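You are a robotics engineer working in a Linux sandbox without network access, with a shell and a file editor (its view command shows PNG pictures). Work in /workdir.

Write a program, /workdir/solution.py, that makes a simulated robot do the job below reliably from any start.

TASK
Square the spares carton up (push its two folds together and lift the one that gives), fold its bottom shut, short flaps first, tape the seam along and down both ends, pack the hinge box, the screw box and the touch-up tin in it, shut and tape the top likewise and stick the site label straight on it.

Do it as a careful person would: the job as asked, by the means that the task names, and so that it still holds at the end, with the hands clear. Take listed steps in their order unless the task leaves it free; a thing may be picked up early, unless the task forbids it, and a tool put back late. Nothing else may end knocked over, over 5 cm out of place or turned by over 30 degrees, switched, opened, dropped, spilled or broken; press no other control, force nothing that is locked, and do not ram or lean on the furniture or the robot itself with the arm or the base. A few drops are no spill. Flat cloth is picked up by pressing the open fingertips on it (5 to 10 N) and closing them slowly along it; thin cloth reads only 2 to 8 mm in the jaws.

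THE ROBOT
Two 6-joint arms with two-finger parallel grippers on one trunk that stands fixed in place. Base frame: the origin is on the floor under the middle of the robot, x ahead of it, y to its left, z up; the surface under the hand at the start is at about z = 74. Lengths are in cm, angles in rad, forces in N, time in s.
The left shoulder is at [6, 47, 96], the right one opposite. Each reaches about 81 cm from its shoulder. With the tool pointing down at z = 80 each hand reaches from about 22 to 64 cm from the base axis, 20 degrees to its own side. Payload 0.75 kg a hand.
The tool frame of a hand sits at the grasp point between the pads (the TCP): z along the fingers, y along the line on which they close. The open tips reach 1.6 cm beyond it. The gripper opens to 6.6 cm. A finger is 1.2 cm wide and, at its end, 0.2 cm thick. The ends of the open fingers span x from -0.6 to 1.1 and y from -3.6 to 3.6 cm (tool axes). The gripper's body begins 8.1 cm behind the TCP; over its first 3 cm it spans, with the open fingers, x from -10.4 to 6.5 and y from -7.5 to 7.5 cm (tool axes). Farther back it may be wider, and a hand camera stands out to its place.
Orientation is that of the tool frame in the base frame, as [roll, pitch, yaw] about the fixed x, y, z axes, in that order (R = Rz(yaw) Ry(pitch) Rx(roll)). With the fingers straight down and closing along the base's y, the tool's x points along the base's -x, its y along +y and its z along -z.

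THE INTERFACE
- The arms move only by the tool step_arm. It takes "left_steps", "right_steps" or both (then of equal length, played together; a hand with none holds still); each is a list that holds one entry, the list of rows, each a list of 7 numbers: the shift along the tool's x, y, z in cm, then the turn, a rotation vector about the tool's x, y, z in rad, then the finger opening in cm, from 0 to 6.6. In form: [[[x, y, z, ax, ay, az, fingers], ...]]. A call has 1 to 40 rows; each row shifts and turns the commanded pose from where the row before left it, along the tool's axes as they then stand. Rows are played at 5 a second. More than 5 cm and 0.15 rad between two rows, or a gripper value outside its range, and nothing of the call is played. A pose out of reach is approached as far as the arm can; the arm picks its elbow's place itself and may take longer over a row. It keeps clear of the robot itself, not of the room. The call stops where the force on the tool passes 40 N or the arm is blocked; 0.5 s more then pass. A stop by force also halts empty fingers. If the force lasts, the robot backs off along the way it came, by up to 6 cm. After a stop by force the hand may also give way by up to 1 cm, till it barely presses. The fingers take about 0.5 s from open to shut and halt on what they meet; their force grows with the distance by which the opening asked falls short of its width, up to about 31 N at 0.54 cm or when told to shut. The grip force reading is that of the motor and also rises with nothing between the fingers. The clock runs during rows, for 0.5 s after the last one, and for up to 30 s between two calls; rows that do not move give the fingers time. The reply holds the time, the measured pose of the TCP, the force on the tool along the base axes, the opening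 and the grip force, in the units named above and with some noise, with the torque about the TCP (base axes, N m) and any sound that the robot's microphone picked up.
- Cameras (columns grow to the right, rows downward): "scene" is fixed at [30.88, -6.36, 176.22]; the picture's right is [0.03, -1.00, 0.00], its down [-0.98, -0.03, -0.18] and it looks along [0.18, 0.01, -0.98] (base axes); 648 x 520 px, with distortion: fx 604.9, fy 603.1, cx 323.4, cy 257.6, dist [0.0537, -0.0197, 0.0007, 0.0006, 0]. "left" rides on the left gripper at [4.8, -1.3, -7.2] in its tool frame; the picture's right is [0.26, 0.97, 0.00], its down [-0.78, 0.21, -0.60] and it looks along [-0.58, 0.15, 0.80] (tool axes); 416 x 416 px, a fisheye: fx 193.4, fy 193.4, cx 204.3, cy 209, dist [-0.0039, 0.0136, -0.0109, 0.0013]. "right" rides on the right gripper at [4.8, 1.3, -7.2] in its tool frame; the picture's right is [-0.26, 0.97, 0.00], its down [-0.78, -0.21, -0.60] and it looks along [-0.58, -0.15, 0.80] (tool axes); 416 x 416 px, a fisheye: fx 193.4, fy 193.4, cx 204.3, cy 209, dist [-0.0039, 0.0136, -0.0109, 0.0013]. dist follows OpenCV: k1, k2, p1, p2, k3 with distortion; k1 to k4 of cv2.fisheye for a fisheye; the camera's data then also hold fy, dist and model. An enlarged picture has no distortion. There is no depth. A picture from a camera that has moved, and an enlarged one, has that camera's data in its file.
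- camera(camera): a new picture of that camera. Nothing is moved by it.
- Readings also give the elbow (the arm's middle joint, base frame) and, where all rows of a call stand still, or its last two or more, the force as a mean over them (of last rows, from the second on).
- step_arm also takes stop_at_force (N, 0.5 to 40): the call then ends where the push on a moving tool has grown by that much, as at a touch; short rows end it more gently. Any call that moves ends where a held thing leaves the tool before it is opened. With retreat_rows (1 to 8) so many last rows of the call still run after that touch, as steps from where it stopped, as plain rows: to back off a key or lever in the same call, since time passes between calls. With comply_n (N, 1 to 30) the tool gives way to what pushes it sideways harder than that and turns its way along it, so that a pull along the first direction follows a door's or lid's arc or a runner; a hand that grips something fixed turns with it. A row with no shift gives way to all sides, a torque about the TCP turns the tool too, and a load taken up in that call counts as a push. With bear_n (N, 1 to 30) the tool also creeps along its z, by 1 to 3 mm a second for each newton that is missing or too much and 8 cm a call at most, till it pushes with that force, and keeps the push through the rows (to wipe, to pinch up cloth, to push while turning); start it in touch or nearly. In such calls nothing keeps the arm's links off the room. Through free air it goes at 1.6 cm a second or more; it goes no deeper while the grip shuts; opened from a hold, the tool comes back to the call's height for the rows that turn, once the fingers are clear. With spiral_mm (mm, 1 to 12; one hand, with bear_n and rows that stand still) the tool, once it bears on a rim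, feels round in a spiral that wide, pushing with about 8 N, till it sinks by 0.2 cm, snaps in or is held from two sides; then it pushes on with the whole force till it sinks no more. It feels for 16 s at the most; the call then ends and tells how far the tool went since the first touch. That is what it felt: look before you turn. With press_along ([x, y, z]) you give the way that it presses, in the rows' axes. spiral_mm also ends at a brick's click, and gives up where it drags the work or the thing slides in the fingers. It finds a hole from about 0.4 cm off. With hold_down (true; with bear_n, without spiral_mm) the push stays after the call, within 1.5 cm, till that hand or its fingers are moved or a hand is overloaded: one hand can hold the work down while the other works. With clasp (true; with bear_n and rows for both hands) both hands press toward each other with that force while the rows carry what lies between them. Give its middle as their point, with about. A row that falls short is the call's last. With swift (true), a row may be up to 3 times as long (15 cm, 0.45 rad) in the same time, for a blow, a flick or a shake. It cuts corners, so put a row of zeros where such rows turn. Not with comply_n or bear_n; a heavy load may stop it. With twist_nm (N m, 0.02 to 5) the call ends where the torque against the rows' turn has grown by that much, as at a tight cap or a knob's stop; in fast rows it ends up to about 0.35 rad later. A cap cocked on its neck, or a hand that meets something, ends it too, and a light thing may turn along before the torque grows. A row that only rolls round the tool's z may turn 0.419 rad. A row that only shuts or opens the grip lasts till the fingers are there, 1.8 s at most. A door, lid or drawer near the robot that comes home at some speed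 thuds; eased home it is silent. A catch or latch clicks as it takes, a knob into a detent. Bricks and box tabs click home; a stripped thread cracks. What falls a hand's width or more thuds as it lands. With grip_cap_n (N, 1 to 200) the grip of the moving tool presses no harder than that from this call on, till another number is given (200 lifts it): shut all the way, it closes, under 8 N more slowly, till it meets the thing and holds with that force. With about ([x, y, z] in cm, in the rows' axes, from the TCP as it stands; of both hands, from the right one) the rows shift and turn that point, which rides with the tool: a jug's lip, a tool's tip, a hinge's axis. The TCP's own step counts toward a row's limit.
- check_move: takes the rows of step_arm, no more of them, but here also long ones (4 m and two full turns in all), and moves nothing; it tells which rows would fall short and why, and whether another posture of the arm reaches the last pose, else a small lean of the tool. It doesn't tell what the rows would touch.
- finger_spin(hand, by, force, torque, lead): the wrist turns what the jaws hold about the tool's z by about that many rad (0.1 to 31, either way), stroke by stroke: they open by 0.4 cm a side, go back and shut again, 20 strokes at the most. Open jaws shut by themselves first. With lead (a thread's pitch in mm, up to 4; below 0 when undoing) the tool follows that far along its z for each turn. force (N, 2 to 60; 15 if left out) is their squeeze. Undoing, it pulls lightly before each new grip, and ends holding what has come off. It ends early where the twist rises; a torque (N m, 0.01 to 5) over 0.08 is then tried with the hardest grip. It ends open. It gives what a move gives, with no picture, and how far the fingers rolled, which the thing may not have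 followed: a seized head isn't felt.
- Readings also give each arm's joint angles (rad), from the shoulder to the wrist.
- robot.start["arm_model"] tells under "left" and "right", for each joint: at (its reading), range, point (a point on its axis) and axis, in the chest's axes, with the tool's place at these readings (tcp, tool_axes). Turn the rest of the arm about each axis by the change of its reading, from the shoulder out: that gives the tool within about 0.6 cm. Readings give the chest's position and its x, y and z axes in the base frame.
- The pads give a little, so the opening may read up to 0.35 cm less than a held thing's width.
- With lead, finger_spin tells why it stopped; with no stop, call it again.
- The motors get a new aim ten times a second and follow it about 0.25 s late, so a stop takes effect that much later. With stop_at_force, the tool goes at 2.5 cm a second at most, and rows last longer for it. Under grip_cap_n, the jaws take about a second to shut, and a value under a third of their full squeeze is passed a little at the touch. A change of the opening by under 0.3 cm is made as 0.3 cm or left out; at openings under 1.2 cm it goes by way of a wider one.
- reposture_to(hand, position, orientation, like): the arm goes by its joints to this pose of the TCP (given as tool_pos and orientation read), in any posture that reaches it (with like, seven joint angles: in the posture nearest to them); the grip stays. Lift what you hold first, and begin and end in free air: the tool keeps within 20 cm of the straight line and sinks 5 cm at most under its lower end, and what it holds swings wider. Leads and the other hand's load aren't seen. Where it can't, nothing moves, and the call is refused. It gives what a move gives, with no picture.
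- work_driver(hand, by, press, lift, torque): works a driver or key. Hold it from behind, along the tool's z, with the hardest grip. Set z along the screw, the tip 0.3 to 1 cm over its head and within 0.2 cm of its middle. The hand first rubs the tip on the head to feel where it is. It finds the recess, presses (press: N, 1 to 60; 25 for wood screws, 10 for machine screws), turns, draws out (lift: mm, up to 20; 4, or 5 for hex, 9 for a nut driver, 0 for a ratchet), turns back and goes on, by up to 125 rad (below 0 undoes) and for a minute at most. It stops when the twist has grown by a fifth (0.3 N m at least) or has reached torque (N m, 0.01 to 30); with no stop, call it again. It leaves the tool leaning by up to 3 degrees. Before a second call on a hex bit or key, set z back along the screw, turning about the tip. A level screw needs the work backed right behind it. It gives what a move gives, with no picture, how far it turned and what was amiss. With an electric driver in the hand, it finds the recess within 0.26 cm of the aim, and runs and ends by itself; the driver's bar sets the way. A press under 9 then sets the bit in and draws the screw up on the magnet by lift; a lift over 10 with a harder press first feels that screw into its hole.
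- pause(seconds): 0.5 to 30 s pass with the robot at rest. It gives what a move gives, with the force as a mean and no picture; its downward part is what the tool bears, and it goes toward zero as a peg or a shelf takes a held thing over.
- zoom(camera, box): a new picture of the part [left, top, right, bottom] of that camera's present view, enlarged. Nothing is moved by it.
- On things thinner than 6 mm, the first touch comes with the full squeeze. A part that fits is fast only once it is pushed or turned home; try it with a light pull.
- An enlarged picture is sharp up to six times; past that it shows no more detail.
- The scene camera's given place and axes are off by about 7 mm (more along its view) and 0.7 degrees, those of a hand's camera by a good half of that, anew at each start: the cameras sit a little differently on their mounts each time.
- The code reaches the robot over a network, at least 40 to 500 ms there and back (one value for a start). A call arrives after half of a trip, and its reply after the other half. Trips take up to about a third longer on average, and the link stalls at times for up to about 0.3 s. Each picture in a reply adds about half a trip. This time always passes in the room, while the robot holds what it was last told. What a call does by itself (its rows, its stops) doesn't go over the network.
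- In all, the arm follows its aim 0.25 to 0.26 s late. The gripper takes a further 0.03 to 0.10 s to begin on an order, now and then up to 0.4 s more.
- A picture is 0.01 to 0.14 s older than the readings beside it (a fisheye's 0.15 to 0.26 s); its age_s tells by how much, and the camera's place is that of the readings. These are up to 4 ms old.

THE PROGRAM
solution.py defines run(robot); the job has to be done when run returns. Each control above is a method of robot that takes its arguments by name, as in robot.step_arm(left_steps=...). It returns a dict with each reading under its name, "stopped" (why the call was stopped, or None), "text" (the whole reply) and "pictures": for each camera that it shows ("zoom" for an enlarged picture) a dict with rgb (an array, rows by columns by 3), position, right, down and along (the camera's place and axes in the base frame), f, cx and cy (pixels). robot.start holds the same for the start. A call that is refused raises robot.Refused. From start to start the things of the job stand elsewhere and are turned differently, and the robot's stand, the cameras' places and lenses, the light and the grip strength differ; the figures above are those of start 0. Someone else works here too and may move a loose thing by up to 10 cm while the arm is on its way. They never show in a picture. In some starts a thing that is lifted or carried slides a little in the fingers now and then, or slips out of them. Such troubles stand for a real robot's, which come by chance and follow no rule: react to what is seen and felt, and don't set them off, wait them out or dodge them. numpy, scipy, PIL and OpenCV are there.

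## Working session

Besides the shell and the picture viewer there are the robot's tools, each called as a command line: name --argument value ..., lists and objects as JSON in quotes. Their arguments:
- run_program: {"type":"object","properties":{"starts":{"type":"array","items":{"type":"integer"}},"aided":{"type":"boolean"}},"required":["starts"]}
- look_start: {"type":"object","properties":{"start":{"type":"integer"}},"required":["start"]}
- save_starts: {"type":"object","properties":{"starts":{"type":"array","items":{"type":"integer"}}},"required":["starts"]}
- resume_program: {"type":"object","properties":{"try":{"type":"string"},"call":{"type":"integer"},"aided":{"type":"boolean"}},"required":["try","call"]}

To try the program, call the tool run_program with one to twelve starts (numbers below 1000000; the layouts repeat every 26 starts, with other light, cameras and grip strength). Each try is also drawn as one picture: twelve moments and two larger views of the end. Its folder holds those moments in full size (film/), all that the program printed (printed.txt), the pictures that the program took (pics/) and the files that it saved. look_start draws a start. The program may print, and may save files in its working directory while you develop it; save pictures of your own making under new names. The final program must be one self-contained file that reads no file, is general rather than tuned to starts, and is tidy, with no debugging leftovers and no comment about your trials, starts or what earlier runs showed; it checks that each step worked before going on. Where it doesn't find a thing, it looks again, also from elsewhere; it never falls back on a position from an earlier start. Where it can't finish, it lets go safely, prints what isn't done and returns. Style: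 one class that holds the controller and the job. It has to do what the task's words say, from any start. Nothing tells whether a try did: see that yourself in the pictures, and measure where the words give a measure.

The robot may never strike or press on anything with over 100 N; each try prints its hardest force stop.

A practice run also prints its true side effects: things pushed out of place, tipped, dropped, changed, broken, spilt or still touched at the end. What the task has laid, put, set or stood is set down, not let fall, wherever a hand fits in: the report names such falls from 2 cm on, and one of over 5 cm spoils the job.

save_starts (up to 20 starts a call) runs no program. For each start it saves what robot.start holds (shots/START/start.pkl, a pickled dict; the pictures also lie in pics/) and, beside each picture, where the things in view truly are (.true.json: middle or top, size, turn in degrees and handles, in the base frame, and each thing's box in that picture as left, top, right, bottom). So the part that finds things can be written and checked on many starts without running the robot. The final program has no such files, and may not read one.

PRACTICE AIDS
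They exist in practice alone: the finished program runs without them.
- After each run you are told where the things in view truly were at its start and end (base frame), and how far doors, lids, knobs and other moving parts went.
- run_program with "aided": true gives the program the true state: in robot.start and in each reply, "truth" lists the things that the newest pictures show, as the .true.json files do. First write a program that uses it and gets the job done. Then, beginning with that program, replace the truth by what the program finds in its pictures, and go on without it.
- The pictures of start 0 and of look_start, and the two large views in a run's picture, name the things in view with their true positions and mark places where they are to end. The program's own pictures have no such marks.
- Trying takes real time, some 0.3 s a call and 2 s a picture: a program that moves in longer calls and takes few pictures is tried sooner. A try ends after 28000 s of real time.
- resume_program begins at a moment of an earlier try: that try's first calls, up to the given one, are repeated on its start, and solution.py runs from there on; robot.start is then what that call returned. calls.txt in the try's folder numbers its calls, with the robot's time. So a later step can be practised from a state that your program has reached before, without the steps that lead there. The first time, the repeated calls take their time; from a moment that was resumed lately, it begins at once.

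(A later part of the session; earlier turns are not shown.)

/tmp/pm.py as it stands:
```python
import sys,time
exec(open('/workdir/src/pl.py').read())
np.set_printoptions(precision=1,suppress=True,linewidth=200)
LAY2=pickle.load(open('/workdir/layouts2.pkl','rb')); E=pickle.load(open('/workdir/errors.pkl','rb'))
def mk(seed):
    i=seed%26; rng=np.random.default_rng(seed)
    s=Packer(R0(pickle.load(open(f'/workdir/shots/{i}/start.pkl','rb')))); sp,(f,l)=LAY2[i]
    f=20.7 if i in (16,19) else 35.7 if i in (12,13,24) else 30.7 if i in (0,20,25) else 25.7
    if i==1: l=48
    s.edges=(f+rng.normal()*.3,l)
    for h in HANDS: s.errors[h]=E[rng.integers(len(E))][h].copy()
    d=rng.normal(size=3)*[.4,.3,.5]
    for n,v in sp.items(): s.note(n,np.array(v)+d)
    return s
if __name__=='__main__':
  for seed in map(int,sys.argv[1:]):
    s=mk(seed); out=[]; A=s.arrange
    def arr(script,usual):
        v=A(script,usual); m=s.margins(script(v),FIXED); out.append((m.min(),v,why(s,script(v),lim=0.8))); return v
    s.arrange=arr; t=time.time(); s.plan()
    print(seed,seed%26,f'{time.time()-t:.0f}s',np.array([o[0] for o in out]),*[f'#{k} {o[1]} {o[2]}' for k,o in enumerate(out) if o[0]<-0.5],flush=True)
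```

run_program --starts '[237038,484923,200302,668615,120510,412778,624524,509840,679596,392456,116857,91149]'

```text
start 237038: the program ran to its end; ended at 1229 s after 561 calls; force stops 0; side effects: none; picture: runs/139_start237038/film.png
truly, at the start (base frame, cm): spares carton middle [40.8, -4.0, 74.2], turned -86.0 degrees; hinge box middle [43.0, 20.3, 75.8], turned 78.0 degrees; spares carton inside top [36.3, -4.3, 82.8], turned -86.0 degrees; screw box middle [31.1, 21.6, 75.9], turned -116.0 degrees; touch-up tin middle [36.2, 37.7, 76.0], turned 120.0 degrees; site label middle [53.7, 27.2, 81.5], turned -103.0 degrees; spares carton left bottom flap middle [31.6, -1.1, 74.9], turned to 0.0 degrees (shut 90.0, open 0.0); spares carton left wall middle [40.6, -0.5, 74.9], turned to 2.0 degrees (shut 90.0, open 0.0); spares carton front bottom flap middle [31.4, -4.7, 74.2], turned to 0.0 degrees (shut 90.0, open 0.0); spares carton left top flap middle [49.5, 0.1, 74.9], turned to 0.0 degrees (shut 90.0, open 0.0); spares carton front top flap middle [50.2, -3.4, 74.2], turned to 0.0 degrees (shut 90.0, open 0.0); label feeder middle [56.3, 26.6, 77.7], turned -103.0 degrees; spares carton back bottom flap middle [32.6, -21.6, 75.2], turned to 0.0 degrees (shut 90.0, open 0.0); spares carton back wall middle [41.9, -21.0, 75.2], turned to 178.0 degrees (shut 90.0, open 0.0); spares carton back top flap middle [51.3, -20.4, 75.2], turned to 0.0 degrees (shut 90.0, open 0.0)
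truly, at the end (base frame, cm): spares carton middle [36.6, -18.6, 79.2], turned 147.0 degrees; site label middle [44.2, -8.0, 84.5], turned -123.0 degrees; red tape gun middle [43.3, -43.1, 76.9], turned -3.0 degrees; spares carton front top flap middle [39.0, -15.0, 84.3], turned to 90.1 degrees (shut 90.0, open 0.0); spares carton left top flap middle [47.8, -15.7, 83.9], turned to 90.0 degrees (shut 90.0, open 0.0); spares carton right top flap middle [34.7, -6.8, 83.9], turned to 90.0 degrees (shut 90.0, open 0.0); spares carton left wall middle [51.4, -18.0, 79.2], turned to 88.7 degrees (shut 90.0, open 0.0); spares carton back top flap middle [43.5, -7.5, 84.3], turned to 90.3 degrees (shut 90.0, open 0.0)
truly, parts that move: spares carton left bottom flap turns from 90 (shut) to 0 (open) degrees: 0 at the start, -16.9 to 139.3 on the way, 89.7 at the end; spares carton left wall turns from 90 (shut) to 0 (open) degrees: 2 at the start, 2 to 135 on the way, 88.7 at the end; spares carton front bottom flap turns from 90 (shut) to 0 (open) degrees: 0 at the start, -2.2 to 90.3 on the way, 90 at the end; spares carton left top flap turns from 90 (shut) to 0 (open) degrees: 0 at the start, 0 to 129.8 on the way, 90 at the end; spares carton front top flap turns from 90 (shut) to 0 (open) degrees: 0 at the start, -2.7 to 90.3 on the way, 90.1 at the end; spares carton back bottom flap turns from 90 (shut) to 0 (open) degrees: 0 at the start, -0.2 to 90.3 on the way, 90 at the end; spares carton back wall turns from 90 (shut) to 0 (open) degrees: 178 at the start, 45 to 178 on the way, 91.3 at the end; spares carton back top flap turns from 90 (shut) to 0 (open) degrees: 0 at the start, -0.7 to 90.3 on the way, 90.3 at the end
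Trying again, as a move ended early: stopped in row 8 (right hand): the held thing left the tool; the commanded pose is now the measured one.
The carton is packed, taped and labelled.

start 484923: the program ran to its end; ended at 390 s after 203 calls; force stops 1, the hardest at 46 N; side effects: none; picture: runs/139_start484923/film.png
truly, at the start (base frame, cm): hinge box middle [42.7, 7.1, 75.8], turned 93.0 degrees; spares carton inside top [48.6, -24.8, 82.8], turned -126.0 degrees; screw box middle [35.7, -7.7, 75.9], turned -65.0 degrees; touch-up tin middle [32.4, 5.1, 76.0], turned 14.0 degrees; site label middle [55.9, 1.4, 81.5], turned -95.0 degrees; spares carton back wall middle [42.2, -41.1, 75.2], turned to 178.0 degrees (shut 90.0, open 0.0); spares carton back top flap middle [49.8, -46.6, 75.2], turned to 0.0 degrees (shut 90.0, open 0.0); spares carton back bottom flap middle [34.6, -35.6, 75.2], turned to 0.0 degrees (shut 90.0, open 0.0); spares carton right bottom flap middle [32.8, -38.6, 74.5], turned to -0.0 degrees (shut 90.0, open 0.0); spares carton left wall middle [54.3, -24.5, 74.9], turned to 2.0 degrees (shut 90.0, open 0.0); spares carton front top flap middle [59.8, -32.9, 74.2], turned to 0.0 degrees (shut 90.0, open 0.0); spares carton front bottom flap middle [44.6, -21.9, 74.2], turned to 0.0 degrees (shut 90.0, open 0.0); spares carton left top flap middle [61.5, -29.9, 74.9], turned to 0.0 degrees (shut 90.0, open 0.0); spares carton left bottom flap middle [47.0, -19.2, 74.9], turned to 0.0 degrees (shut 90.0, open 0.0); label feeder middle [58.5, 1.2, 77.7], turned -95.0 degrees; red tape gun middle [53.3, -69.6, 76.9], turned 9.0 degrees
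truly, at the end (base frame, cm): spares carton middle [34.7, -16.3, 87.6], turned -93.0 degrees; hinge box middle [51.8, 25.3, 75.8], turned -1.0 degrees; spares carton inside top [43.4, -16.8, 92.1], turned -93.0 degrees; screw box middle [33.7, 25.7, 75.9], turned -91.0 degrees; touch-up tin middle [41.8, 23.5, 76.0], turned 14.0 degrees; site label middle [55.9, 1.4, 81.5], turned -95.0 degrees; spares carton right bottom flap middle [42.4, -31.1, 96.5], turned to -14.5 degrees (shut 90.0, open 0.0); spares carton right wall middle [42.6, -30.0, 87.6], turned to 82.7 degrees (shut 90.0, open 0.0); spares carton front bottom flap middle [34.7, -16.4, 97.0], turned to 0.2 degrees (shut 90.0, open 0.0); spares carton back bottom flap middle [51.8, -19.4, 97.0], turned to -0.1 degrees (shut 90.0, open 0.0); spares carton right top flap middle [42.5, -30.1, 78.6], turned to -1.0 degrees (shut 90.0, open 0.0); spares carton back wall middle [51.8, -19.4, 87.6], turned to 97.3 degrees (shut 90.0, open 0.0); spares carton front top flap middle [34.8, -16.4, 78.3], turned to 1.3 degrees (shut 90.0, open 0.0); spares carton left bottom flap middle [44.0, -5.1, 96.6], turned to -8.2 degrees (shut 90.0, open 0.0)
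truly, parts that move: spares carton back wall turns from 90 (shut) to 0 (open) degrees: 178 at the start, 45 to 178 on the way, 97.3 at the end; spares carton back top flap turns from 90 (shut) to 0 (open) degrees: 0 at the start, -8 to 0.4 on the way, -6.5 at the end; spares carton back bottom flap turns from 90 (shut) to 0 (open) degrees: 0 at the start, -0.1 to 0 on the way, -0.1 at the end; spares carton right bottom flap turns from 90 (shut) to 0 (open) degrees: -0 at the start, -26.9 to 0.8 on the way, -14.5 at the end; spares carton left wall turns from 90 (shut) to 0 (open) degrees: 2 at the start, 2 to 135 on the way, 82.7 at the end; spares carton front top flap turns from 90 (shut) to 0 (open) degrees: 0 at the start, 0 to 9.5 on the way, 1.3 at the end; spares carton front bottom flap turns from 90 (shut) to 0 (open) degrees: 0 at the start, 0 to 0.2 on the way, 0.2 at the end; spares carton left top flap turns from 90 (shut) to 0 (open) degrees: 0 at the start, 0 to 1.4 on the way, 1.4 at the end
Trying again, as a move ended early: stopped in row 38 (right hand): the force on the tool passed its limit at 46 N (the readings are from after the stop); the commanded pose is now the measured one.
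Trying again, as the work is out of reach.
Trying again, as the work is out of reach.
Trying again, as the work is out of reach.
Trying again, as the work is out of reach.
Stopping, as the work is out of reach. Not done: fold the short bottom flaps, shut and tape the bottom, check the bottom tape, turn the carton over, pack the hinge box, pack the screw box, pack the tin, fold the short top flaps, shut and tape the top, check the top tape, stick the label on.

start 200302: the program ran to its end; ended at 610 s after 317 calls; force stops 0; side effects: none; picture: runs/139_start200302/film.png
truly, at the start (base frame, cm): spares carton middle [45.5, -7.0, 74.2], turned -79.0 degrees; hinge box middle [51.6, 26.9, 75.8], turned 124.0 degrees; spares carton inside top [41.1, -7.9, 82.8], turned -79.0 degrees; screw box middle [42.2, 13.2, 75.9], turned -167.0 degrees; touch-up tin middle [37.6, 27.2, 76.0], turned -78.0 degrees; site label middle [64.6, 18.8, 81.5], turned -90.0 degrees; spares carton left bottom flap middle [36.0, -5.3, 74.9], turned to 0.0 degrees (shut 90.0, open 0.0); spares carton front bottom flap middle [36.3, -8.8, 74.2], turned to 0.0 degrees (shut 90.0, open 0.0); spares carton left wall middle [44.8, -3.5, 74.9], turned to 2.0 degrees (shut 90.0, open 0.0); spares carton back bottom flap middle [39.7, -25.5, 75.2], turned to 0.0 degrees (shut 90.0, open 0.0); label feeder middle [67.2, 18.8, 77.7], turned -90.0 degrees; spares carton back wall middle [48.9, -23.6, 75.2], turned to 178.0 degrees (shut 90.0, open 0.0); spares carton left top flap middle [53.6, -1.8, 74.9], turned to 0.0 degrees (shut 90.0, open 0.0); spares carton front top flap middle [54.7, -5.1, 74.2], turned to 0.0 degrees (shut 90.0, open 0.0)
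truly, at the end (base frame, cm): spares carton middle [33.0, -18.4, 87.6], turned -32.0 degrees; hinge box middle [51.6, 26.9, 75.8], turned 124.0 degrees; spares carton inside top [37.5, -11.0, 92.1], turned -32.0 degrees; screw box middle [39.6, 37.3, 75.9], turned -89.0 degrees; touch-up tin middle [37.6, 27.2, 76.0], turned -78.0 degrees; site label middle [64.6, 18.8, 81.5], turned -90.0 degrees; spares carton right bottom flap middle [44.5, -15.1, 92.3], turned to 90.0 degrees (shut 90.0, open 0.0); spares carton right wall middle [48.1, -17.5, 87.6], turned to 88.1 degrees (shut 90.0, open 0.0); spares carton front bottom flap middle [35.2, -14.7, 92.7], turned to 90.2 degrees (shut 90.0, open 0.0); spares carton back bottom flap middle [40.3, -7.6, 92.7], turned to 90.3 degrees (shut 90.0, open 0.0); spares carton right top flap middle [48.1, -17.5, 78.7], turned to -0.1 degrees (shut 90.0, open 0.0); spares carton back wall middle [42.5, -3.9, 87.6], turned to 91.9 degrees (shut 90.0, open 0.0); spares carton left bottom flap middle [31.0, -7.1, 92.3], turned to 90.0 degrees (shut 90.0, open 0.0); spares carton front top flap middle [33.0, -18.4, 78.3], turned to -0.3 degrees (shut 90.0, open 0.0); red tape gun middle [44.1, -63.2, 78.9], turned 59.0 degrees
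truly, parts that move: spares carton left bottom flap turns from 90 (shut) to 0 (open) degrees: 0 at the start, -17.1 to 138.3 on the way, 90 at the end; spares carton front bottom flap turns from 90 (shut) to 0 (open) degrees: 0 at the start, -3.8 to 90.3 on the way, 90.2 at the end; spares carton left wall turns from 90 (shut) to 0 (open) degrees: 2 at the start, 2 to 135 on the way, 88.1 at the end; spares carton back bottom flap turns from 90 (shut) to 0 (open) degrees: 0 at the start, -0.4 to 90.3 on the way, 90.3 at the end; spares carton back wall turns from 90 (shut) to 0 (open) degrees: 178 at the start, 45 to 178 on the way, 91.9 at the end; spares carton left top flap turns from 90 (shut) to 0 (open) degrees: 0 at the start, 0 to 0 on the way, -0 at the end; spares carton front top flap turns from 90 (shut) to 0 (open) degrees: 0 at the start, -1.9 to 1.8 on the way, -0.3 at the end; spares carton back top flap turns from 90 (shut) to 0 (open) degrees: 0 at the start, 0 to 3.9 on the way, 0.6 at the end
Trying again, as a move ended early: stopped in row 21 (right hand): the held thing left the tool; the commanded pose is now the measured one.
Trying again, as the gun is not to be seen.
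Trying again, as the gun is not to be seen.
Trying again, as the gun is not to be seen.
Stopping, as the gun is not to be seen. Not done: check the bottom tape, turn the carton over, pack the hinge box, pack the screw box, pack the tin, fold the short top flaps, shut and tape the top, check the top tape, stick the label on.

start 668615: the program ran to its end; ended at 1269 s after 561 calls; force stops 0; side effects: none; picture: runs/139_start668615/film.png
truly, at the start (base frame, cm): spares carton middle [51.8, -18.0, 74.2], turned -84.0 degrees; hinge box middle [47.4, 5.3, 75.8], turned -82.0 degrees; spares carton inside top [47.3, -18.5, 82.8], turned -84.0 degrees; screw box middle [37.8, 17.1, 75.9], turned 88.0 degrees; touch-up tin middle [39.1, 9.4, 76.0], turned 6.0 degrees; site label middle [57.4, 15.6, 81.5], turned -85.0 degrees; spares carton left bottom flap middle [42.5, -15.5, 74.9], turned to 0.0 degrees (shut 90.0, open 0.0); spares carton front bottom flap middle [42.4, -19.0, 74.2], turned to 0.0 degrees (shut 90.0, open 0.0); spares carton left wall middle [51.4, -14.5, 74.9], turned to 2.0 degrees (shut 90.0, open 0.0); label feeder middle [60.0, 15.8, 77.7], turned -85.0 degrees; spares carton back bottom flap middle [44.2, -35.9, 75.2], turned to 0.0 degrees (shut 90.0, open 0.0); spares carton left top flap middle [60.3, -13.6, 74.9], turned to 0.0 degrees (shut 90.0, open 0.0); spares carton back wall middle [53.6, -34.9, 75.2], turned to 178.0 degrees (shut 90.0, open 0.0); spares carton front top flap middle [61.1, -17.0, 74.2], turned to 0.0 degrees (shut 90.0, open 0.0)
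truly, at the end (base frame, cm): spares carton middle [35.7, -19.3, 79.2], turned 145.0 degrees; site label middle [43.2, -8.9, 84.5], turned -124.0 degrees; spares carton front top flap middle [38.1, -15.7, 84.3], turned to 90.1 degrees (shut 90.0, open 0.0); spares carton left top flap middle [46.9, -16.5, 83.9], turned to 90.0 degrees (shut 90.0, open 0.0); spares carton left wall middle [50.5, -18.9, 79.2], turned to 89.0 degrees (shut 90.0, open 0.0); spares carton right top flap middle [34.0, -7.5, 83.9], turned to 90.0 degrees (shut 90.0, open 0.0); red tape gun middle [50.2, -61.3, 76.9], turned -9.0 degrees
truly, parts that move: spares carton left bottom flap turns from 90 (shut) to 0 (open) degrees: 0 at the start, -17.1 to 139.6 on the way, 89.7 at the end; spares carton front bottom flap turns from 90 (shut) to 0 (open) degrees: 0 at the start, -2.2 to 90.3 on the way, 90 at the end; spares carton left wall turns from 90 (shut) to 0 (open) degrees: 2 at the start, 2 to 135 on the way, 89 at the end; spares carton back bottom flap turns from 90 (shut) to 0 (open) degrees: 0 at the start, -0.8 to 90.3 on the way, 90 at the end; spares carton left top flap turns from 90 (shut) to 0 (open) degrees: 0 at the start, 0 to 129.8 on the way, 90 at the end; spares carton back wall turns from 90 (shut) to 0 (open) degrees: 178 at the start, 45 to 178 on the way, 91 at the end; spares carton front top flap turns from 90 (shut) to 0 (open) degrees: 0 at the start, -1.8 to 90.3 on the way, 90.1 at the end; spares carton back top flap turns from 90 (shut) to 0 (open) degrees: 0 at the start, -2.4 to 90.3 on the way, 90.3 at the end
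Trying again, as a move ended early: stopped in row 5 (left hand): the held thing left the tool; the commanded pose is now the measured one.
The carton is packed, taped and labelled.

start 120510: the program ran to its end; ended at 1122 s after 529 calls; force stops 0; side effects: none; picture: runs/139_start120510/film.png
truly, at the start (base frame, cm): hinge box middle [45.9, 22.0, 75.8], turned -91.0 degrees; spares carton inside top [45.5, -11.5, 82.8], turned -90.0 degrees; screw box middle [46.3, 9.3, 75.9], turned -115.0 degrees; touch-up tin middle [33.6, 8.6, 76.0], turned -113.0 degrees; site label middle [60.5, 13.0, 81.5], turned -90.0 degrees; spares carton front bottom flap middle [40.6, -11.5, 74.2], turned to 0.0 degrees (shut 90.0, open 0.0); spares carton left bottom flap middle [41.0, -8.0, 74.9], turned to 0.0 degrees (shut 90.0, open 0.0); spares carton back bottom flap middle [40.6, -28.5, 75.2], turned to 0.0 degrees (shut 90.0, open 0.0); spares carton left wall middle [50.0, -8.0, 74.9], turned to 2.0 degrees (shut 90.0, open 0.0); spares carton back wall middle [50.0, -28.5, 75.2], turned to 178.0 degrees (shut 90.0, open 0.0); label feeder middle [63.1, 13.0, 77.7], turned -90.0 degrees; spares carton left top flap middle [59.0, -8.0, 74.9], turned to 0.0 degrees (shut 90.0, open 0.0); spares carton front top flap middle [59.4, -11.5, 74.2], turned to 0.0 degrees (shut 90.0, open 0.0); spares carton back top flap middle [59.4, -28.5, 75.2], turned to 0.0 degrees (shut 90.0, open 0.0)
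truly, at the end (base frame, cm): spares carton middle [36.5, -18.9, 79.2], turned 145.0 degrees; site label middle [43.9, -8.4, 84.5], turned -126.0 degrees; spares carton front top flap middle [38.9, -15.3, 84.3], turned to 90.1 degrees (shut 90.0, open 0.0); spares carton left top flap middle [47.6, -16.2, 83.9], turned to 90.0 degrees (shut 90.0, open 0.0); red tape gun middle [51.3, -53.3, 76.9], turned 5.0 degrees; spares carton left wall middle [51.2, -18.5, 79.2], turned to 88.1 degrees (shut 90.0, open 0.0); spares carton right top flap middle [34.8, -7.0, 83.9], turned to 90.0 degrees (shut 90.0, open 0.0)
truly, parts that move: spares carton front bottom flap turns from 90 (shut) to 0 (open) degrees: 0 at the start, -1.9 to 90.3 on the way, 90 at the end; spares carton left bottom flap turns from 90 (shut) to 0 (open) degrees: 0 at the start, -16.4 to 139.1 on the way, 89.7 at the end; spares carton back bottom flap turns from 90 (shut) to 0 (open) degrees: 0 at the start, -0.8 to 90.3 on the way, 90 at the end; spares carton left wall turns from 90 (shut) to 0 (open) degrees: 2 at the start, 2 to 135 on the way, 88.1 at the end; spares carton back wall turns from 90 (shut) to 0 (open) degrees: 178 at the start, 45 to 178 on the way, 91.9 at the end; spares carton left top flap turns from 90 (shut) to 0 (open) degrees: 0 at the start, 0 to 129.9 on the way, 90 at the end; spares carton front top flap turns from 90 (shut) to 0 (open) degrees: 0 at the start, -3.9 to 90.3 on the way, 90.1 at the end; spares carton back top flap turns from 90 (shut) to 0 (open) degrees: 0 at the start, -2.8 to 90.3 on the way, 90.3 at the end
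The carton is packed, taped and labelled.

start 412778: the program ran to its end; ended at 1405 s after 582 calls; force stops 0; side effects: none; picture: runs/139_start412778/film.png
truly, at the start (base frame, cm): spares carton middle [35.9, -10.1, 74.2], turned -82.0 degrees; hinge box middle [44.5, 35.7, 75.8], turned 156.0 degrees; spares carton inside top [31.5, -10.7, 82.8], turned -82.0 degrees; screw box middle [32.9, 20.2, 75.9], turned -94.0 degrees; touch-up tin middle [55.7, 9.8, 76.0], turned 86.0 degrees; site label middle [53.5, 21.7, 81.5], turned -96.0 degrees; spares carton left wall middle [35.5, -6.6, 74.9], turned to 2.0 degrees (shut 90.0, open 0.0); spares carton front top flap middle [45.2, -8.9, 74.2], turned to 0.0 degrees (shut 90.0, open 0.0); spares carton left top flap middle [44.4, -5.4, 74.9], turned to 0.0 degrees (shut 90.0, open 0.0); spares carton back wall middle [38.2, -27.0, 75.2], turned to 178.0 degrees (shut 90.0, open 0.0); spares carton left bottom flap middle [26.6, -7.8, 74.9], turned to 0.0 degrees (shut 90.0, open 0.0); spares carton front bottom flap middle [26.6, -11.4, 74.2], turned to 0.0 degrees (shut 90.0, open 0.0); spares carton back top flap middle [47.5, -25.7, 75.2], turned to 0.0 degrees (shut 90.0, open 0.0); spares carton back bottom flap middle [28.9, -28.2, 75.2], turned to 0.0 degrees (shut 90.0, open 0.0); label feeder middle [56.1, 21.4, 77.7], turned -96.0 degrees; carton leaflet middle [74.9, -12.1, 87.3], turned -87.0 degrees
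truly, at the end (base frame, cm): spares carton middle [35.3, -18.6, 79.2], turned 144.0 degrees; site label middle [43.0, -7.8, 84.5], turned -126.0 degrees; spares carton front top flap middle [37.9, -15.1, 84.3], turned to 90.1 degrees (shut 90.0, open 0.0); red tape gun middle [46.2, -47.6, 76.9], turned 28.0 degrees; spares carton left top flap middle [46.5, -16.2, 83.9], turned to 90.0 degrees (shut 90.0, open 0.0); spares carton left wall middle [50.1, -18.6, 79.2], turned to 87.9 degrees (shut 90.0, open 0.0); spares carton right top flap middle [33.9, -6.7, 83.9], turned to 90.0 degrees (shut 90.0, open 0.0); spares carton back top flap middle [42.5, -7.7, 84.3], turned to 90.3 degrees (shut 90.0, open 0.0)
truly, parts that move: spares carton left wall turns from 90 (shut) to 0 (open) degrees: 2 at the start, 2 to 135 on the way, 87.9 at the end; spares carton front top flap turns from 90 (shut) to 0 (open) degrees: 0 at the start, -2 to 90.3 on the way, 90.1 at the end; spares carton left top flap turns from 90 (shut) to 0 (open) degrees: 0 at the start, 0 to 129.8 on the way, 90 at the end; spares carton back wall turns from 90 (shut) to 0 (open) degrees: 178 at the start, 45 to 178 on the way, 92.1 at the end; spares carton left bottom flap turns from 90 (shut) to 0 (open) degrees: 0 at the start, -17.6 to 135.5 on the way, 89.7 at the end; spares carton front bottom flap turns from 90 (shut) to 0 (open) degrees: 0 at the start, -3.1 to 90.3 on the way, 90 at the end; spares carton back top flap turns from 90 (shut) to 0 (open) degrees: 0 at the start, -2.9 to 90.3 on the way, 90.3 at the end; spares carton back bottom flap turns from 90 (shut) to 0 (open) degrees: 0 at the start, -0.6 to 90.3 on the way, 90 at the end
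Trying again, as a move ended early: stopped in row 5 (left hand): the held thing left the tool; the commanded pose is now the measured one.
Trying again, as a move ended early: out of reach.
The carton is packed, taped and labelled.

start 624524: the program ran to its end; ended at 1202 s after 528 calls; force stops 0; side effects: none; picture: runs/139_start624524/film.png
truly, at the start (base frame, cm): spares carton middle [43.7, -11.3, 74.2], turned -75.0 degrees; hinge box middle [44.7, 18.5, 75.8], turned -83.0 degrees; spares carton inside top [39.4, -12.5, 82.8], turned -75.0 degrees; screw box middle [32.5, 13.8, 75.9], turned -46.0 degrees; touch-up tin middle [32.6, 22.9, 76.0], turned 87.0 degrees; site label middle [58.8, 15.1, 81.5], turned -97.0 degrees; spares carton front bottom flap middle [34.6, -13.8, 74.2], turned to 0.0 degrees (shut 90.0, open 0.0); spares carton back bottom flap middle [39.1, -30.2, 75.2], turned to 0.0 degrees (shut 90.0, open 0.0); spares carton back wall middle [48.1, -27.7, 75.2], turned to 178.0 degrees (shut 90.0, open 0.0); spares carton left bottom flap middle [34.1, -10.3, 74.9], turned to 0.0 degrees (shut 90.0, open 0.0); spares carton left wall middle [42.7, -7.9, 74.9], turned to 2.0 degrees (shut 90.0, open 0.0); spares carton front top flap middle [52.7, -8.8, 74.2], turned to 0.0 degrees (shut 90.0, open 0.0); spares carton left top flap middle [51.4, -5.5, 74.9], turned to 0.0 degrees (shut 90.0, open 0.0); spares carton back top flap middle [57.2, -25.2, 75.2], turned to 0.0 degrees (shut 90.0, open 0.0); label feeder middle [61.4, 14.8, 77.7], turned -97.0 degrees; red tape gun middle [57.5, -47.0, 76.9], turned 7.0 degrees
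truly, at the end (base frame, cm): spares carton middle [36.2, -19.4, 79.2], turned 146.0 degrees; site label middle [43.4, -8.8, 84.5], turned -123.0 degrees; spares carton front top flap middle [38.5, -15.8, 84.3], turned to 90.1 degrees (shut 90.0, open 0.0); spares carton left top flap middle [47.2, -16.5, 83.9], turned to 90.0 degrees (shut 90.0, open 0.0); spares carton right top flap middle [34.2, -7.6, 83.9], turned to 90.0 degrees (shut 90.0, open 0.0); spares carton left wall middle [50.9, -18.7, 79.2], turned to 88.1 degrees (shut 90.0, open 0.0); spares carton back top flap middle [42.9, -8.2, 84.3], turned to 90.3 degrees (shut 90.0, open 0.0); red tape gun middle [57.5, -47.0, 76.9], turned 7.0 degrees
truly, parts that move: spares carton front bottom flap turns from 90 (shut) to 0 (open) degrees: 0 at the start, -3.7 to 90.3 on the way, 90 at the end; spares carton back bottom flap turns from 90 (shut) to 0 (open) degrees: 0 at the start, -0.5 to 90.3 on the way, 90 at the end; spares carton back wall turns from 90 (shut) to 0 (open) degrees: 178 at the start, 45 to 178 on the way, 91.9 at the end; spares carton left bottom flap turns from 90 (shut) to 0 (open) degrees: 0 at the start, -18 to 138.8 on the way, 89.7 at the end; spares carton left wall turns from 90 (shut) to 0 (open) degrees: 2 at the start, 2 to 135 on the way, 88.1 at the end; spares carton front top flap turns from 90 (shut) to 0 (open) degrees: 0 at the start, -1.5 to 90.3 on the way, 90.1 at the end; spares carton left top flap turns from 90 (shut) to 0 (open) degrees: 0 at the start, 0 to 129.8 on the way, 90 at the end; spares carton back top flap turns from 90 (shut) to 0 (open) degrees: 0 at the start, -1.2 to 90.3 on the way, 90.3 at the end
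The carton is packed, taped and labelled.

start 509840: the program ran to its end; ended at 262 s after 147 calls; force stops 0; side effects: none; picture: runs/139_start509840/film.png
truly, at the start (base frame, cm): spares carton middle [39.3, -18.7, 74.2], turned -63.0 degrees; hinge box middle [47.2, 8.5, 75.8], turned 71.0 degrees; spares carton inside top [35.3, -20.7, 82.8], turned -63.0 degrees; screw box middle [38.0, 4.7, 75.9], turned 178.0 degrees; touch-up tin middle [33.2, 17.1, 76.0], turned 60.0 degrees; site label middle [60.2, 9.5, 81.5], turned -90.0 degrees; spares carton left bottom flap middle [29.7, -19.7, 74.9], turned to 0.0 degrees (shut 90.0, open 0.0); spares carton left wall middle [37.7, -15.6, 74.9], turned to 2.0 degrees (shut 90.0, open 0.0); spares carton front bottom flap middle [30.9, -23.0, 74.2], turned to 0.0 degrees (shut 90.0, open 0.0); spares carton left top flap middle [45.7, -11.5, 74.9], turned to 0.0 degrees (shut 90.0, open 0.0); spares carton front top flap middle [47.6, -14.5, 74.2], turned to 0.0 degrees (shut 90.0, open 0.0); label feeder middle [62.8, 9.5, 77.7], turned -90.0 degrees; spares carton back bottom flap middle [38.6, -38.1, 75.2], turned to 0.0 degrees (shut 90.0, open 0.0); spares carton back wall middle [47.0, -33.9, 75.2], turned to 178.0 degrees (shut 90.0, open 0.0); spares carton back top flap middle [55.3, -29.6, 75.2], turned to 0.0 degrees (shut 90.0, open 0.0)
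truly, at the end (base frame, cm): hinge box middle [52.9, 12.1, 75.8], turned 69.0 degrees; spares carton inside top [35.3, -20.7, 82.8], turned -63.0 degrees; screw box middle [35.6, 27.5, 75.9], turned -91.0 degrees; touch-up tin middle [47.5, 31.4, 76.0], turned 60.0 degrees; site label middle [60.2, 9.5, 81.5], turned -90.0 degrees; red tape gun middle [42.5, -60.5, 76.9], turned 6.0 degrees; spares carton back bottom flap middle [38.6, -38.1, 75.2], turned to 0.0 degrees (shut 90.0, open 0.0); spares carton back wall middle [47.0, -33.9, 75.2], turned to 178.0 degrees (shut 90.0, open 0.0)
truly, parts that move: spares carton left bottom flap turns from 90 (shut) to 0 (open) degrees: 0 at the start, 0 to 0 on the way, 0 at the end; spares carton left wall turns from 90 (shut) to 0 (open) degrees: 2 at the start, 2 to 2 on the way, 2 at the end; spares carton front bottom flap turns from 90 (shut) to 0 (open) degrees: 0 at the start, 0 to 0 on the way, 0 at the end; spares carton left top flap turns from 90 (shut) to 0 (open) degrees: 0 at the start, 0 to 0 on the way, 0 at the end; spares carton front top flap turns from 90 (shut) to 0 (open) degrees: 0 at the start, 0 to 0 on the way, 0 at the end; spares carton back bottom flap turns from 90 (shut) to 0 (open) degrees: 0 at the start, 0 to 0 on the way, 0 at the end; spares carton back wall turns from 90 (shut) to 0 (open) degrees: 178 at the start, 178 to 178 on the way, 178 at the end; spares carton back top flap turns from 90 (shut) to 0 (open) degrees: 0 at the start, 0 to 0 on the way, 0 at the end
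Trying again, as a move ended early: stopped in row 2 (left hand): the force on the tool changed by as much as was asked; the commanded pose now lies on the row's line, as far along as the tool got.
Trying again, as a move ended early: stopped in row 2 (left hand): the force on the tool changed by as much as was asked; the commanded pose now lies on the row's line, as far along as the tool got.
Trying again, as a move ended early: stopped in row 2 (left hand): the force on the tool changed by as much as was asked; the commanded pose now lies on the row's line, as far along as the tool got.
Trying again, as a move ended early: stopped in row 3 (left hand): the force on the tool changed by as much as was asked; the commanded pose now lies on the row's line, as far along as the tool got.
Stopping, as a move ended early: stopped in row 2 (left hand): the force on the tool changed by as much as was asked; the commanded pose now lies on the row's line, as far along as the tool got. Not done: make room, square the carton up, stand it bottom up, fold the short bottom flaps, shut and tape the bottom, check the bottom tape, turn the carton over, pack the hinge box, pack the screw box, pack the tin, fold the short top flaps, shut and tape the top, check the top tape, stick the label on.

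start 679596: the program ran to its end; ended at 1133 s after 518 calls; force stops 0; side effects: none; picture: runs/139_start679596/film.png
truly, at the start (base frame, cm): spares carton middle [44.9, -9.4, 74.2], turned -71.0 degrees; hinge box middle [46.7, 29.8, 75.8], turned -106.0 degrees; spares carton inside top [40.7, -10.9, 82.8], turned -71.0 degrees; screw box middle [32.3, 16.5, 75.9], turned 173.0 degrees; touch-up tin middle [29.8, 31.0, 76.0], turned -164.0 degrees; site label middle [53.5, 14.7, 81.5], turned -91.0 degrees; spares carton left bottom flap middle [35.2, -9.1, 74.9], turned to 0.0 degrees (shut 90.0, open 0.0); spares carton front bottom flap middle [36.0, -12.5, 74.2], turned to 0.0 degrees (shut 90.0, open 0.0); spares carton left wall middle [43.7, -6.1, 74.9], turned to 2.0 degrees (shut 90.0, open 0.0); label feeder middle [56.1, 14.6, 77.7], turned -91.0 degrees; spares carton back bottom flap middle [41.7, -28.5, 75.2], turned to 0.0 degrees (shut 90.0, open 0.0); spares carton left top flap middle [52.2, -3.1, 74.9], turned to 0.0 degrees (shut 90.0, open 0.0); spares carton back wall middle [50.5, -25.4, 75.2], turned to 178.0 degrees (shut 90.0, open 0.0); spares carton front top flap middle [53.7, -6.2, 74.2], turned to 0.0 degrees (shut 90.0, open 0.0); spares carton back top flap middle [59.4, -22.3, 75.2], turned to 0.0 degrees (shut 90.0, open 0.0)
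truly, at the end (base frame, cm): spares carton middle [37.1, -19.2, 79.2], turned 148.0 degrees; site label middle [44.5, -8.2, 84.5], turned -121.0 degrees; spares carton front top flap middle [39.4, -15.5, 84.3], turned to 90.1 degrees (shut 90.0, open 0.0); red tape gun middle [45.2, -48.8, 76.9], turned 6.0 degrees; spares carton left top flap middle [48.1, -15.9, 83.9], turned to 90.0 degrees (shut 90.0, open 0.0); spares carton right top flap middle [34.9, -7.3, 83.9], turned to 90.0 degrees (shut 90.0, open 0.0); spares carton left wall middle [51.8, -18.1, 79.2], turned to 88.0 degrees (shut 90.0, open 0.0); spares carton back top flap middle [43.6, -7.8, 84.3], turned to 90.3 degrees (shut 90.0, open 0.0)
truly, parts that move: spares carton left bottom flap turns from 90 (shut) to 0 (open) degrees: 0 at the start, -17.1 to 138.6 on the way, 89.7 at the end; spares carton front bottom flap turns from 90 (shut) to 0 (open) degrees: 0 at the start, -3.4 to 90.3 on the way, 90 at the end; spares carton left wall turns from 90 (shut) to 0 (open) degrees: 2 at the start, 2 to 135 on the way, 88 at the end; spares carton back bottom flap turns from 90 (shut) to 0 (open) degrees: 0 at the start, -0.9 to 90.3 on the way, 90 at the end; spares carton left top flap turns from 90 (shut) to 0 (open) degrees: 0 at the start, 0 to 129.7 on the way, 90 at the end; spares carton back wall turns from 90 (shut) to 0 (open) degrees: 178 at the start, 45 to 178 on the way, 92 at the end; spares carton front top flap turns from 90 (shut) to 0 (open) degrees: 0 at the start, -2.6 to 90.3 on the way, 90.1 at the end; spares carton back top flap turns from 90 (shut) to 0 (open) degrees: 0 at the start, -1.4 to 90.3 on the way, 90.3 at the end
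The carton is packed, taped and labelled.

start 392456: the program ran to its end; ended at 1242 s after 557 calls; force stops 0; side effects: none; picture: runs/139_start392456/film.png
truly, at the start (base frame, cm): spares carton middle [54.9, -19.5, 74.2], turned -91.0 degrees; hinge box middle [45.2, 0.5, 75.8], turned -90.0 degrees; spares carton inside top [50.4, -19.5, 82.8], turned -91.0 degrees; screw box middle [47.3, 12.0, 75.9], turned -82.0 degrees; touch-up tin middle [57.3, 18.2, 76.0], turned -37.0 degrees; site label middle [63.1, 5.3, 81.5], turned -111.0 degrees; spares carton front bottom flap middle [45.5, -19.4, 74.2], turned to 0.0 degrees (shut 90.0, open 0.0); spares carton left bottom flap middle [45.9, -15.9, 74.9], turned to 0.0 degrees (shut 90.0, open 0.0); spares carton back bottom flap middle [45.2, -36.4, 75.2], turned to 0.0 degrees (shut 90.0, open 0.0); spares carton left wall middle [54.9, -16.0, 74.9], turned to 2.0 degrees (shut 90.0, open 0.0); spares carton back wall middle [54.6, -36.5, 75.2], turned to 178.0 degrees (shut 90.0, open 0.0); coin cup middle [56.5, 91.5, 75.9], turned -94.0 degrees; spares carton left top flap middle [63.9, -16.2, 74.9], turned to 0.0 degrees (shut 90.0, open 0.0); spares carton front top flap middle [64.3, -19.7, 74.2], turned to 0.0 degrees (shut 90.0, open 0.0); spares carton back top flap middle [64.0, -36.7, 75.2], turned to 0.0 degrees (shut 90.0, open 0.0)
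truly, at the end (base frame, cm): spares carton middle [37.7, -18.4, 79.2], turned 146.0 degrees; site label middle [45.1, -7.8, 84.5], turned -123.0 degrees; spares carton front top flap middle [40.1, -14.9, 84.3], turned to 90.1 degrees (shut 90.0, open 0.0); spares carton left top flap middle [48.7, -15.5, 83.9], turned to 90.0 degrees (shut 90.0, open 0.0); spares carton right top flap middle [35.8, -6.6, 83.9], turned to 90.0 degrees (shut 90.0, open 0.0); spares carton left wall middle [52.4, -17.8, 79.2], turned to 87.9 degrees (shut 90.0, open 0.0)
truly, parts that move: spares carton front bottom flap turns from 90 (shut) to 0 (open) degrees: 0 at the start, -1 to 90.3 on the way, 90 at the end; spares carton left bottom flap turns from 90 (shut) to 0 (open) degrees: 0 at the start, -17.1 to 135.8 on the way, 89.7 at the end; spares carton back bottom flap turns from 90 (shut) to 0 (open) degrees: 0 at the start, -1.2 to 90.3 on the way, 90 at the end; spares carton left wall turns from 90 (shut) to 0 (open) degrees: 2 at the start, 2 to 135 on the way, 87.9 at the end; spares carton back wall turns from 90 (shut) to 0 (open) degrees: 178 at the start, 45 to 178 on the way, 92.1 at the end; spares carton left top flap turns from 90 (shut) to 0 (open) degrees: 0 at the start, 0 to 129.8 on the way, 90 at the end; spares carton front top flap turns from 90 (shut) to 0 (open) degrees: 0 at the start, -1.5 to 90.3 on the way, 90.1 at the end; spares carton back top flap turns from 90 (shut) to 0 (open) degrees: 0 at the start, -4.5 to 90.3 on the way, 90.3 at the end
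Trying again, as a move ended early: stopped in row 27 (right hand): the held thing left the tool; the commanded pose is now the measured one.
The carton is packed, taped and labelled.

start 116857: the program ran to its end; ended at 1211 s after 525 calls; force stops 0; side effects: none; picture: runs/139_start116857/film.png
truly, at the start (base frame, cm): hinge box middle [55.9, 34.4, 75.8], turned -68.0 degrees; spares carton inside top [41.7, -11.1, 82.8], turned -76.0 degrees; screw box middle [46.9, 15.1, 75.9], turned -63.0 degrees; touch-up tin middle [45.4, 31.4, 76.0], turned -94.0 degrees; site label middle [60.9, 14.0, 81.5], turned -84.0 degrees; spares carton left bottom flap middle [36.5, -8.8, 74.9], turned to 0.0 degrees (shut 90.0, open 0.0); spares carton front bottom flap middle [37.0, -12.3, 74.2], turned to 0.0 degrees (shut 90.0, open 0.0); spares carton left wall middle [45.2, -6.6, 74.9], turned to 2.0 degrees (shut 90.0, open 0.0); spares carton back bottom flap middle [41.2, -28.8, 75.2], turned to 0.0 degrees (shut 90.0, open 0.0); spares carton back wall middle [50.3, -26.4, 75.2], turned to 178.0 degrees (shut 90.0, open 0.0); spares carton left top flap middle [53.9, -4.3, 74.9], turned to 0.0 degrees (shut 90.0, open 0.0); spares carton front top flap middle [55.1, -7.7, 74.2], turned to 0.0 degrees (shut 90.0, open 0.0); spares carton back top flap middle [59.4, -24.1, 75.2], turned to 0.0 degrees (shut 90.0, open 0.0); label feeder middle [63.5, 14.2, 77.7], turned -84.0 degrees
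truly, at the end (base frame, cm): spares carton middle [38.3, -19.5, 79.2], turned 145.0 degrees; site label middle [45.6, -9.4, 84.5], turned -124.0 degrees; spares carton front top flap middle [40.7, -15.9, 84.3], turned to 90.1 degrees (shut 90.0, open 0.0); spares carton left top flap middle [49.4, -16.8, 83.9], turned to 90.0 degrees (shut 90.0, open 0.0); spares carton right top flap middle [36.6, -7.6, 83.9], turned to 90.0 degrees (shut 90.0, open 0.0); spares carton left wall middle [53.0, -19.1, 79.2], turned to 88.0 degrees (shut 90.0, open 0.0); spares carton back top flap middle [45.2, -8.4, 84.3], turned to 90.3 degrees (shut 90.0, open 0.0)
truly, parts that move: spares carton left bottom flap turns from 90 (shut) to 0 (open) degrees: 0 at the start, -16.4 to 135.4 on the way, 89.7 at the end; spares carton front bottom flap turns from 90 (shut) to 0 (open) degrees: 0 at the start, -0.3 to 90.3 on the way, 90 at the end; spares carton left wall turns from 90 (shut) to 0 (open) degrees: 2 at the start, 2 to 135 on the way, 88 at the end; spares carton back bottom flap turns from 90 (shut) to 0 (open) degrees: 0 at the start, -1.8 to 90.3 on the way, 90 at the end; spares carton back wall turns from 90 (shut) to 0 (open) degrees: 178 at the start, 45 to 178 on the way, 92 at the end; spares carton left top flap turns from 90 (shut) to 0 (open) degrees: 0 at the start, 0 to 129.8 on the way, 90 at the end; spares carton front top flap turns from 90 (shut) to 0 (open) degrees: 0 at the start, -4.6 to 90.3 on the way, 90.1 at the end; spares carton back top flap turns from 90 (shut) to 0 (open) degrees: 0 at the start, -1.2 to 90.3 on the way, 90.3 at the end
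The carton is packed, taped and labelled.

start 91149: the program ran to its end; ended at 1199 s after 553 calls; force stops 0; side effects: none; picture: runs/139_start91149/film.png
truly, at the start (base frame, cm): spares carton middle [37.4, -18.5, 74.2], turned -106.0 degrees; hinge box middle [38.9, 14.6, 75.8], turned -115.0 degrees; spares carton inside top [33.1, -17.3, 82.8], turned -106.0 degrees; screw box middle [39.3, 0.8, 75.9], turned -79.0 degrees; touch-up tin middle [28.7, 2.1, 76.0], turned 103.0 degrees; site label middle [51.7, 8.0, 81.5], turned -82.0 degrees; label feeder middle [54.3, 8.4, 77.7], turned -82.0 degrees; spares carton left wall middle [38.3, -15.1, 74.9], turned to 2.0 degrees (shut 90.0, open 0.0); spares carton back wall middle [32.8, -34.8, 75.2], turned to 178.0 degrees (shut 90.0, open 0.0); spares carton left bottom flap middle [29.6, -12.6, 74.9], turned to 0.0 degrees (shut 90.0, open 0.0); spares carton front bottom flap middle [28.3, -15.9, 74.2], turned to 0.0 degrees (shut 90.0, open 0.0); spares carton back bottom flap middle [23.7, -32.3, 75.2], turned to 0.0 degrees (shut 90.0, open 0.0); spares carton left top flap middle [47.0, -17.5, 74.9], turned to 0.0 degrees (shut 90.0, open 0.0); spares carton front top flap middle [46.4, -21.0, 74.2], turned to 0.0 degrees (shut 90.0, open 0.0); spares carton back top flap middle [41.8, -37.4, 75.2], turned to 0.0 degrees (shut 90.0, open 0.0)
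truly, at the end (base frame, cm): spares carton middle [37.9, -23.8, 79.2], turned 146.0 degrees; site label middle [45.1, -13.0, 84.5], turned -125.0 degrees; spares carton front top flap middle [40.4, -20.2, 84.3], turned to 90.1 degrees (shut 90.0, open 0.0); spares carton left top flap middle [49.0, -21.0, 83.9], turned to 90.0 degrees (shut 90.0, open 0.0); red tape gun middle [42.9, -57.1, 76.9], turned -1.0 degrees; spares carton right top flap middle [36.2, -11.9, 83.9], turned to 90.0 degrees (shut 90.0, open 0.0); spares carton back top flap middle [44.8, -12.6, 84.3], turned to 90.3 degrees (shut 90.0, open 0.0); spares carton left wall middle [52.7, -23.3, 79.2], turned to 87.8 degrees (shut 90.0, open 0.0)
truly, parts that move: spares carton left wall turns from 90 (shut) to 0 (open) degrees: 2 at the start, 2 to 135 on the way, 87.8 at the end; spares carton back wall turns from 90 (shut) to 0 (open) degrees: 178 at the start, 45 to 178 on the way, 92.2 at the end; spares carton left bottom flap turns from 90 (shut) to 0 (open) degrees: 0 at the start, -17.7 to 139.9 on the way, 89.7 at the end; spares carton front bottom flap turns from 90 (shut) to 0 (open) degrees: 0 at the start, -2 to 90.3 on the way, 90 at the end; spares carton back bottom flap turns from 90 (shut) to 0 (open) degrees: 0 at the start, -0.5 to 90.3 on the way, 90 at the end; spares carton left top flap turns from 90 (shut) to 0 (open) degrees: 0 at the start, 0 to 129.9 on the way, 90 at the end; spares carton front top flap turns from 90 (shut) to 0 (open) degrees: 0 at the start, -1.9 to 90.3 on the way, 90.1 at the end; spares carton back top flap turns from 90 (shut) to 0 (open) degrees: 0 at the start, -1.1 to 90.3 on the way, 90.3 at the end
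The carton is packed, taped and labelled.
```

```bash
cd /workdir; for s in 484923 200302 509840; do echo == $s; ls runs/139_start$s/pics | grep png | tail -24 | tr '\n' ' '; echo; tail -45 runs/139_start$s/calls.txt | awk '{printf "%s:%s:%s ", $1,$2,substr($4,1,3)}'; echo; done; cat pm.py
```

```text
== 484923
138_right.png 139_scene.png 142_left.png 143_right.png 144_scene.png 164_right.png 165_scene.png 167_right.png 168_scene.png 171_right.png 172_scene.png 175_left.png 176_right.png 177_scene.png 189_right.png 190_scene.png 197_right.png 198_scene.png 205_right.png 206_scene.png 213_right.png 214_scene.png 221_right.png 222_scene.png 
159:339.8:ste 160:341.3:ste 161:343.7:ste 162:343.9:cam 163:344.1:cam 164:347.2:ste 165:348.6:ste 166:350.0:ste 167:351.3:ste 168:352.7:ste 169:353.9:ste 170:354.1:cam 171:354.2:cam 172:355.8:ste 173:357.2:ste 174:358.6:ste 175:359.9:ste 176:361.3:ste 177:362.6:ste 178:362.7:cam 179:362.9:cam 180:364.4:ste 181:365.8:ste 182:367.3:ste 183:368.5:ste 184:370.0:ste 185:371.2:ste 186:371.3:cam 187:371.5:cam 188:373.0:ste 189:374.3:ste 190:375.7:ste 191:377.0:ste 192:378.5:ste 193:379.7:ste 194:379.8:cam 195:380.0:cam 196:381.5:ste 197:382.8:ste 198:384.2:ste 199:385.5:ste 200:386.4:ste 201:387.6:ste 202:389.0:ste 203:390.2:ste 
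== 200302
298_right.png 299_scene.png 300_scene.png 302_right.png 304_right.png 306_right.png 313_right.png 314_scene.png 315_scene.png 317_right.png 319_right.png 321_right.png 326_right.png 327_scene.png 329_scene.png 331_right.png 333_right.png 335_right.png 340_right.png 341_scene.png 342_scene.png 344_right.png 346_right.png 348_right.png 
273:553.4:cam 274:556.3:ste 275:556.5:cam 276:558.0:ste 277:559.9:ste 278:561.4:ste 279:562.7:ste 280:564.2:ste 281:566.7:ste 282:566.9:cam 283:567.2:cam 284:567.8:cam 285:570.2:ste 286:570.4:cam 287:572.7:ste 288:572.9:cam 289:575.7:ste 290:575.9:cam 291:577.5:ste 292:578.8:ste 293:580.3:ste 294:581.6:ste 295:581.8:cam 296:582.0:cam 297:585.0:ste 298:585.2:cam 299:587.6:ste 300:587.8:cam 301:590.0:ste 302:590.2:cam 303:593.1:ste 304:593.3:cam 305:594.9:ste 306:596.4:ste 307:597.8:ste 308:600.3:ste 309:600.5:cam 310:600.8:cam 311:601.4:cam 312:603.8:ste 313:604.0:cam 314:606.3:ste 315:606.5:cam 316:609.3:ste 317:609.5:cam 
== 509840
057_right.png 060_right.png 062_right.png 063_scene.png 067_left.png 069_left.png 070_scene.png 073_left.png 084_right.png 085_scene.png 088_left.png 100_left.png 104_left.png 115_left.png 119_left.png 129_right.png 130_scene.png 133_left.png 143_right.png 144_scene.png 147_left.png 157_right.png 158_scene.png 161_left.png 
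103:198.8:ste 104:202.6:ste 105:203.9:ste 106:205.1:ste 107:205.2:cam 108:205.3:cam 109:209.7:ste 110:210.8:ste 111:210.9:cam 112:211.7:ste 113:213.6:ste 114:214.4:ste 115:215.5:ste 116:217.0:ste 117:220.8:ste 118:222.1:ste 119:223.3:ste 120:223.3:cam 121:223.4:cam 122:227.9:ste 123:229.2:ste 124:229.2:cam 125:230.0:ste 126:232.5:ste 127:233.3:ste 128:234.5:ste 129:235.8:ste 130:239.6:ste 131:241.0:ste 132:242.2:ste 133:242.2:cam 134:242.3:cam 135:246.8:ste 136:247.9:ste 137:248.0:cam 138:248.8:ste 139:250.8:ste 140:251.5:ste 141:252.7:ste 142:254.1:ste 143:257.9:ste 144:258.6:ste 145:259.8:ste 146:261.2:ste 147:262.4:ste 
"""pm.py COLS SCALE RUN_START:n,n : montage of pics/ -> /tmp/a.png"""
import sys,glob,cv2,numpy as np
cols,scale=int(sys.argv[1]),float(sys.argv[2]); ims=[]; crop=None
for a in sys.argv[3:]:
    if a.startswith('crop='): crop=list(map(int,a[5:].split(','))) if a[5:] else None; continue
    r,cs=a.split(':'); run,st=r.split('_')
    for c in cs.split(','):
        f=sorted(glob.glob(f'/workdir/runs/{run}_start{st}/pics/*.png')); f=[x for x in f if int(x.split('/')[-1].split('_')[0])>=int(c)][0]
        im=cv2.imread(f)
        if crop and 'scene' in f: im=im[crop[1]:crop[3],crop[0]:crop[2]]
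        im=cv2.resize(im,None,fx=scale,fy=scale,interpolation=cv2.INTER_CUBIC if scale>1 else cv2.INTER_AREA)
        cv2.putText(im,f"{st}:{f.split('/')[-1]}",(3,12),0,.4,(0,255,255)); ims.append(im)
H=max(i.shape[0] for i in ims); W=max(i.shape[1] for i in ims)
ims=[np.pad(i,((0,H-i.shape[0]+2),(0,W-i.shape[1]+2),(0,0))) for i in ims]
while len(ims)%cols: ims.append(ims[0]*0)
cv2.imwrite('/tmp/a.png',np.vstack([np.hstack(ims[i:i+cols]) for i in range(0,len(ims),cols)]))
```

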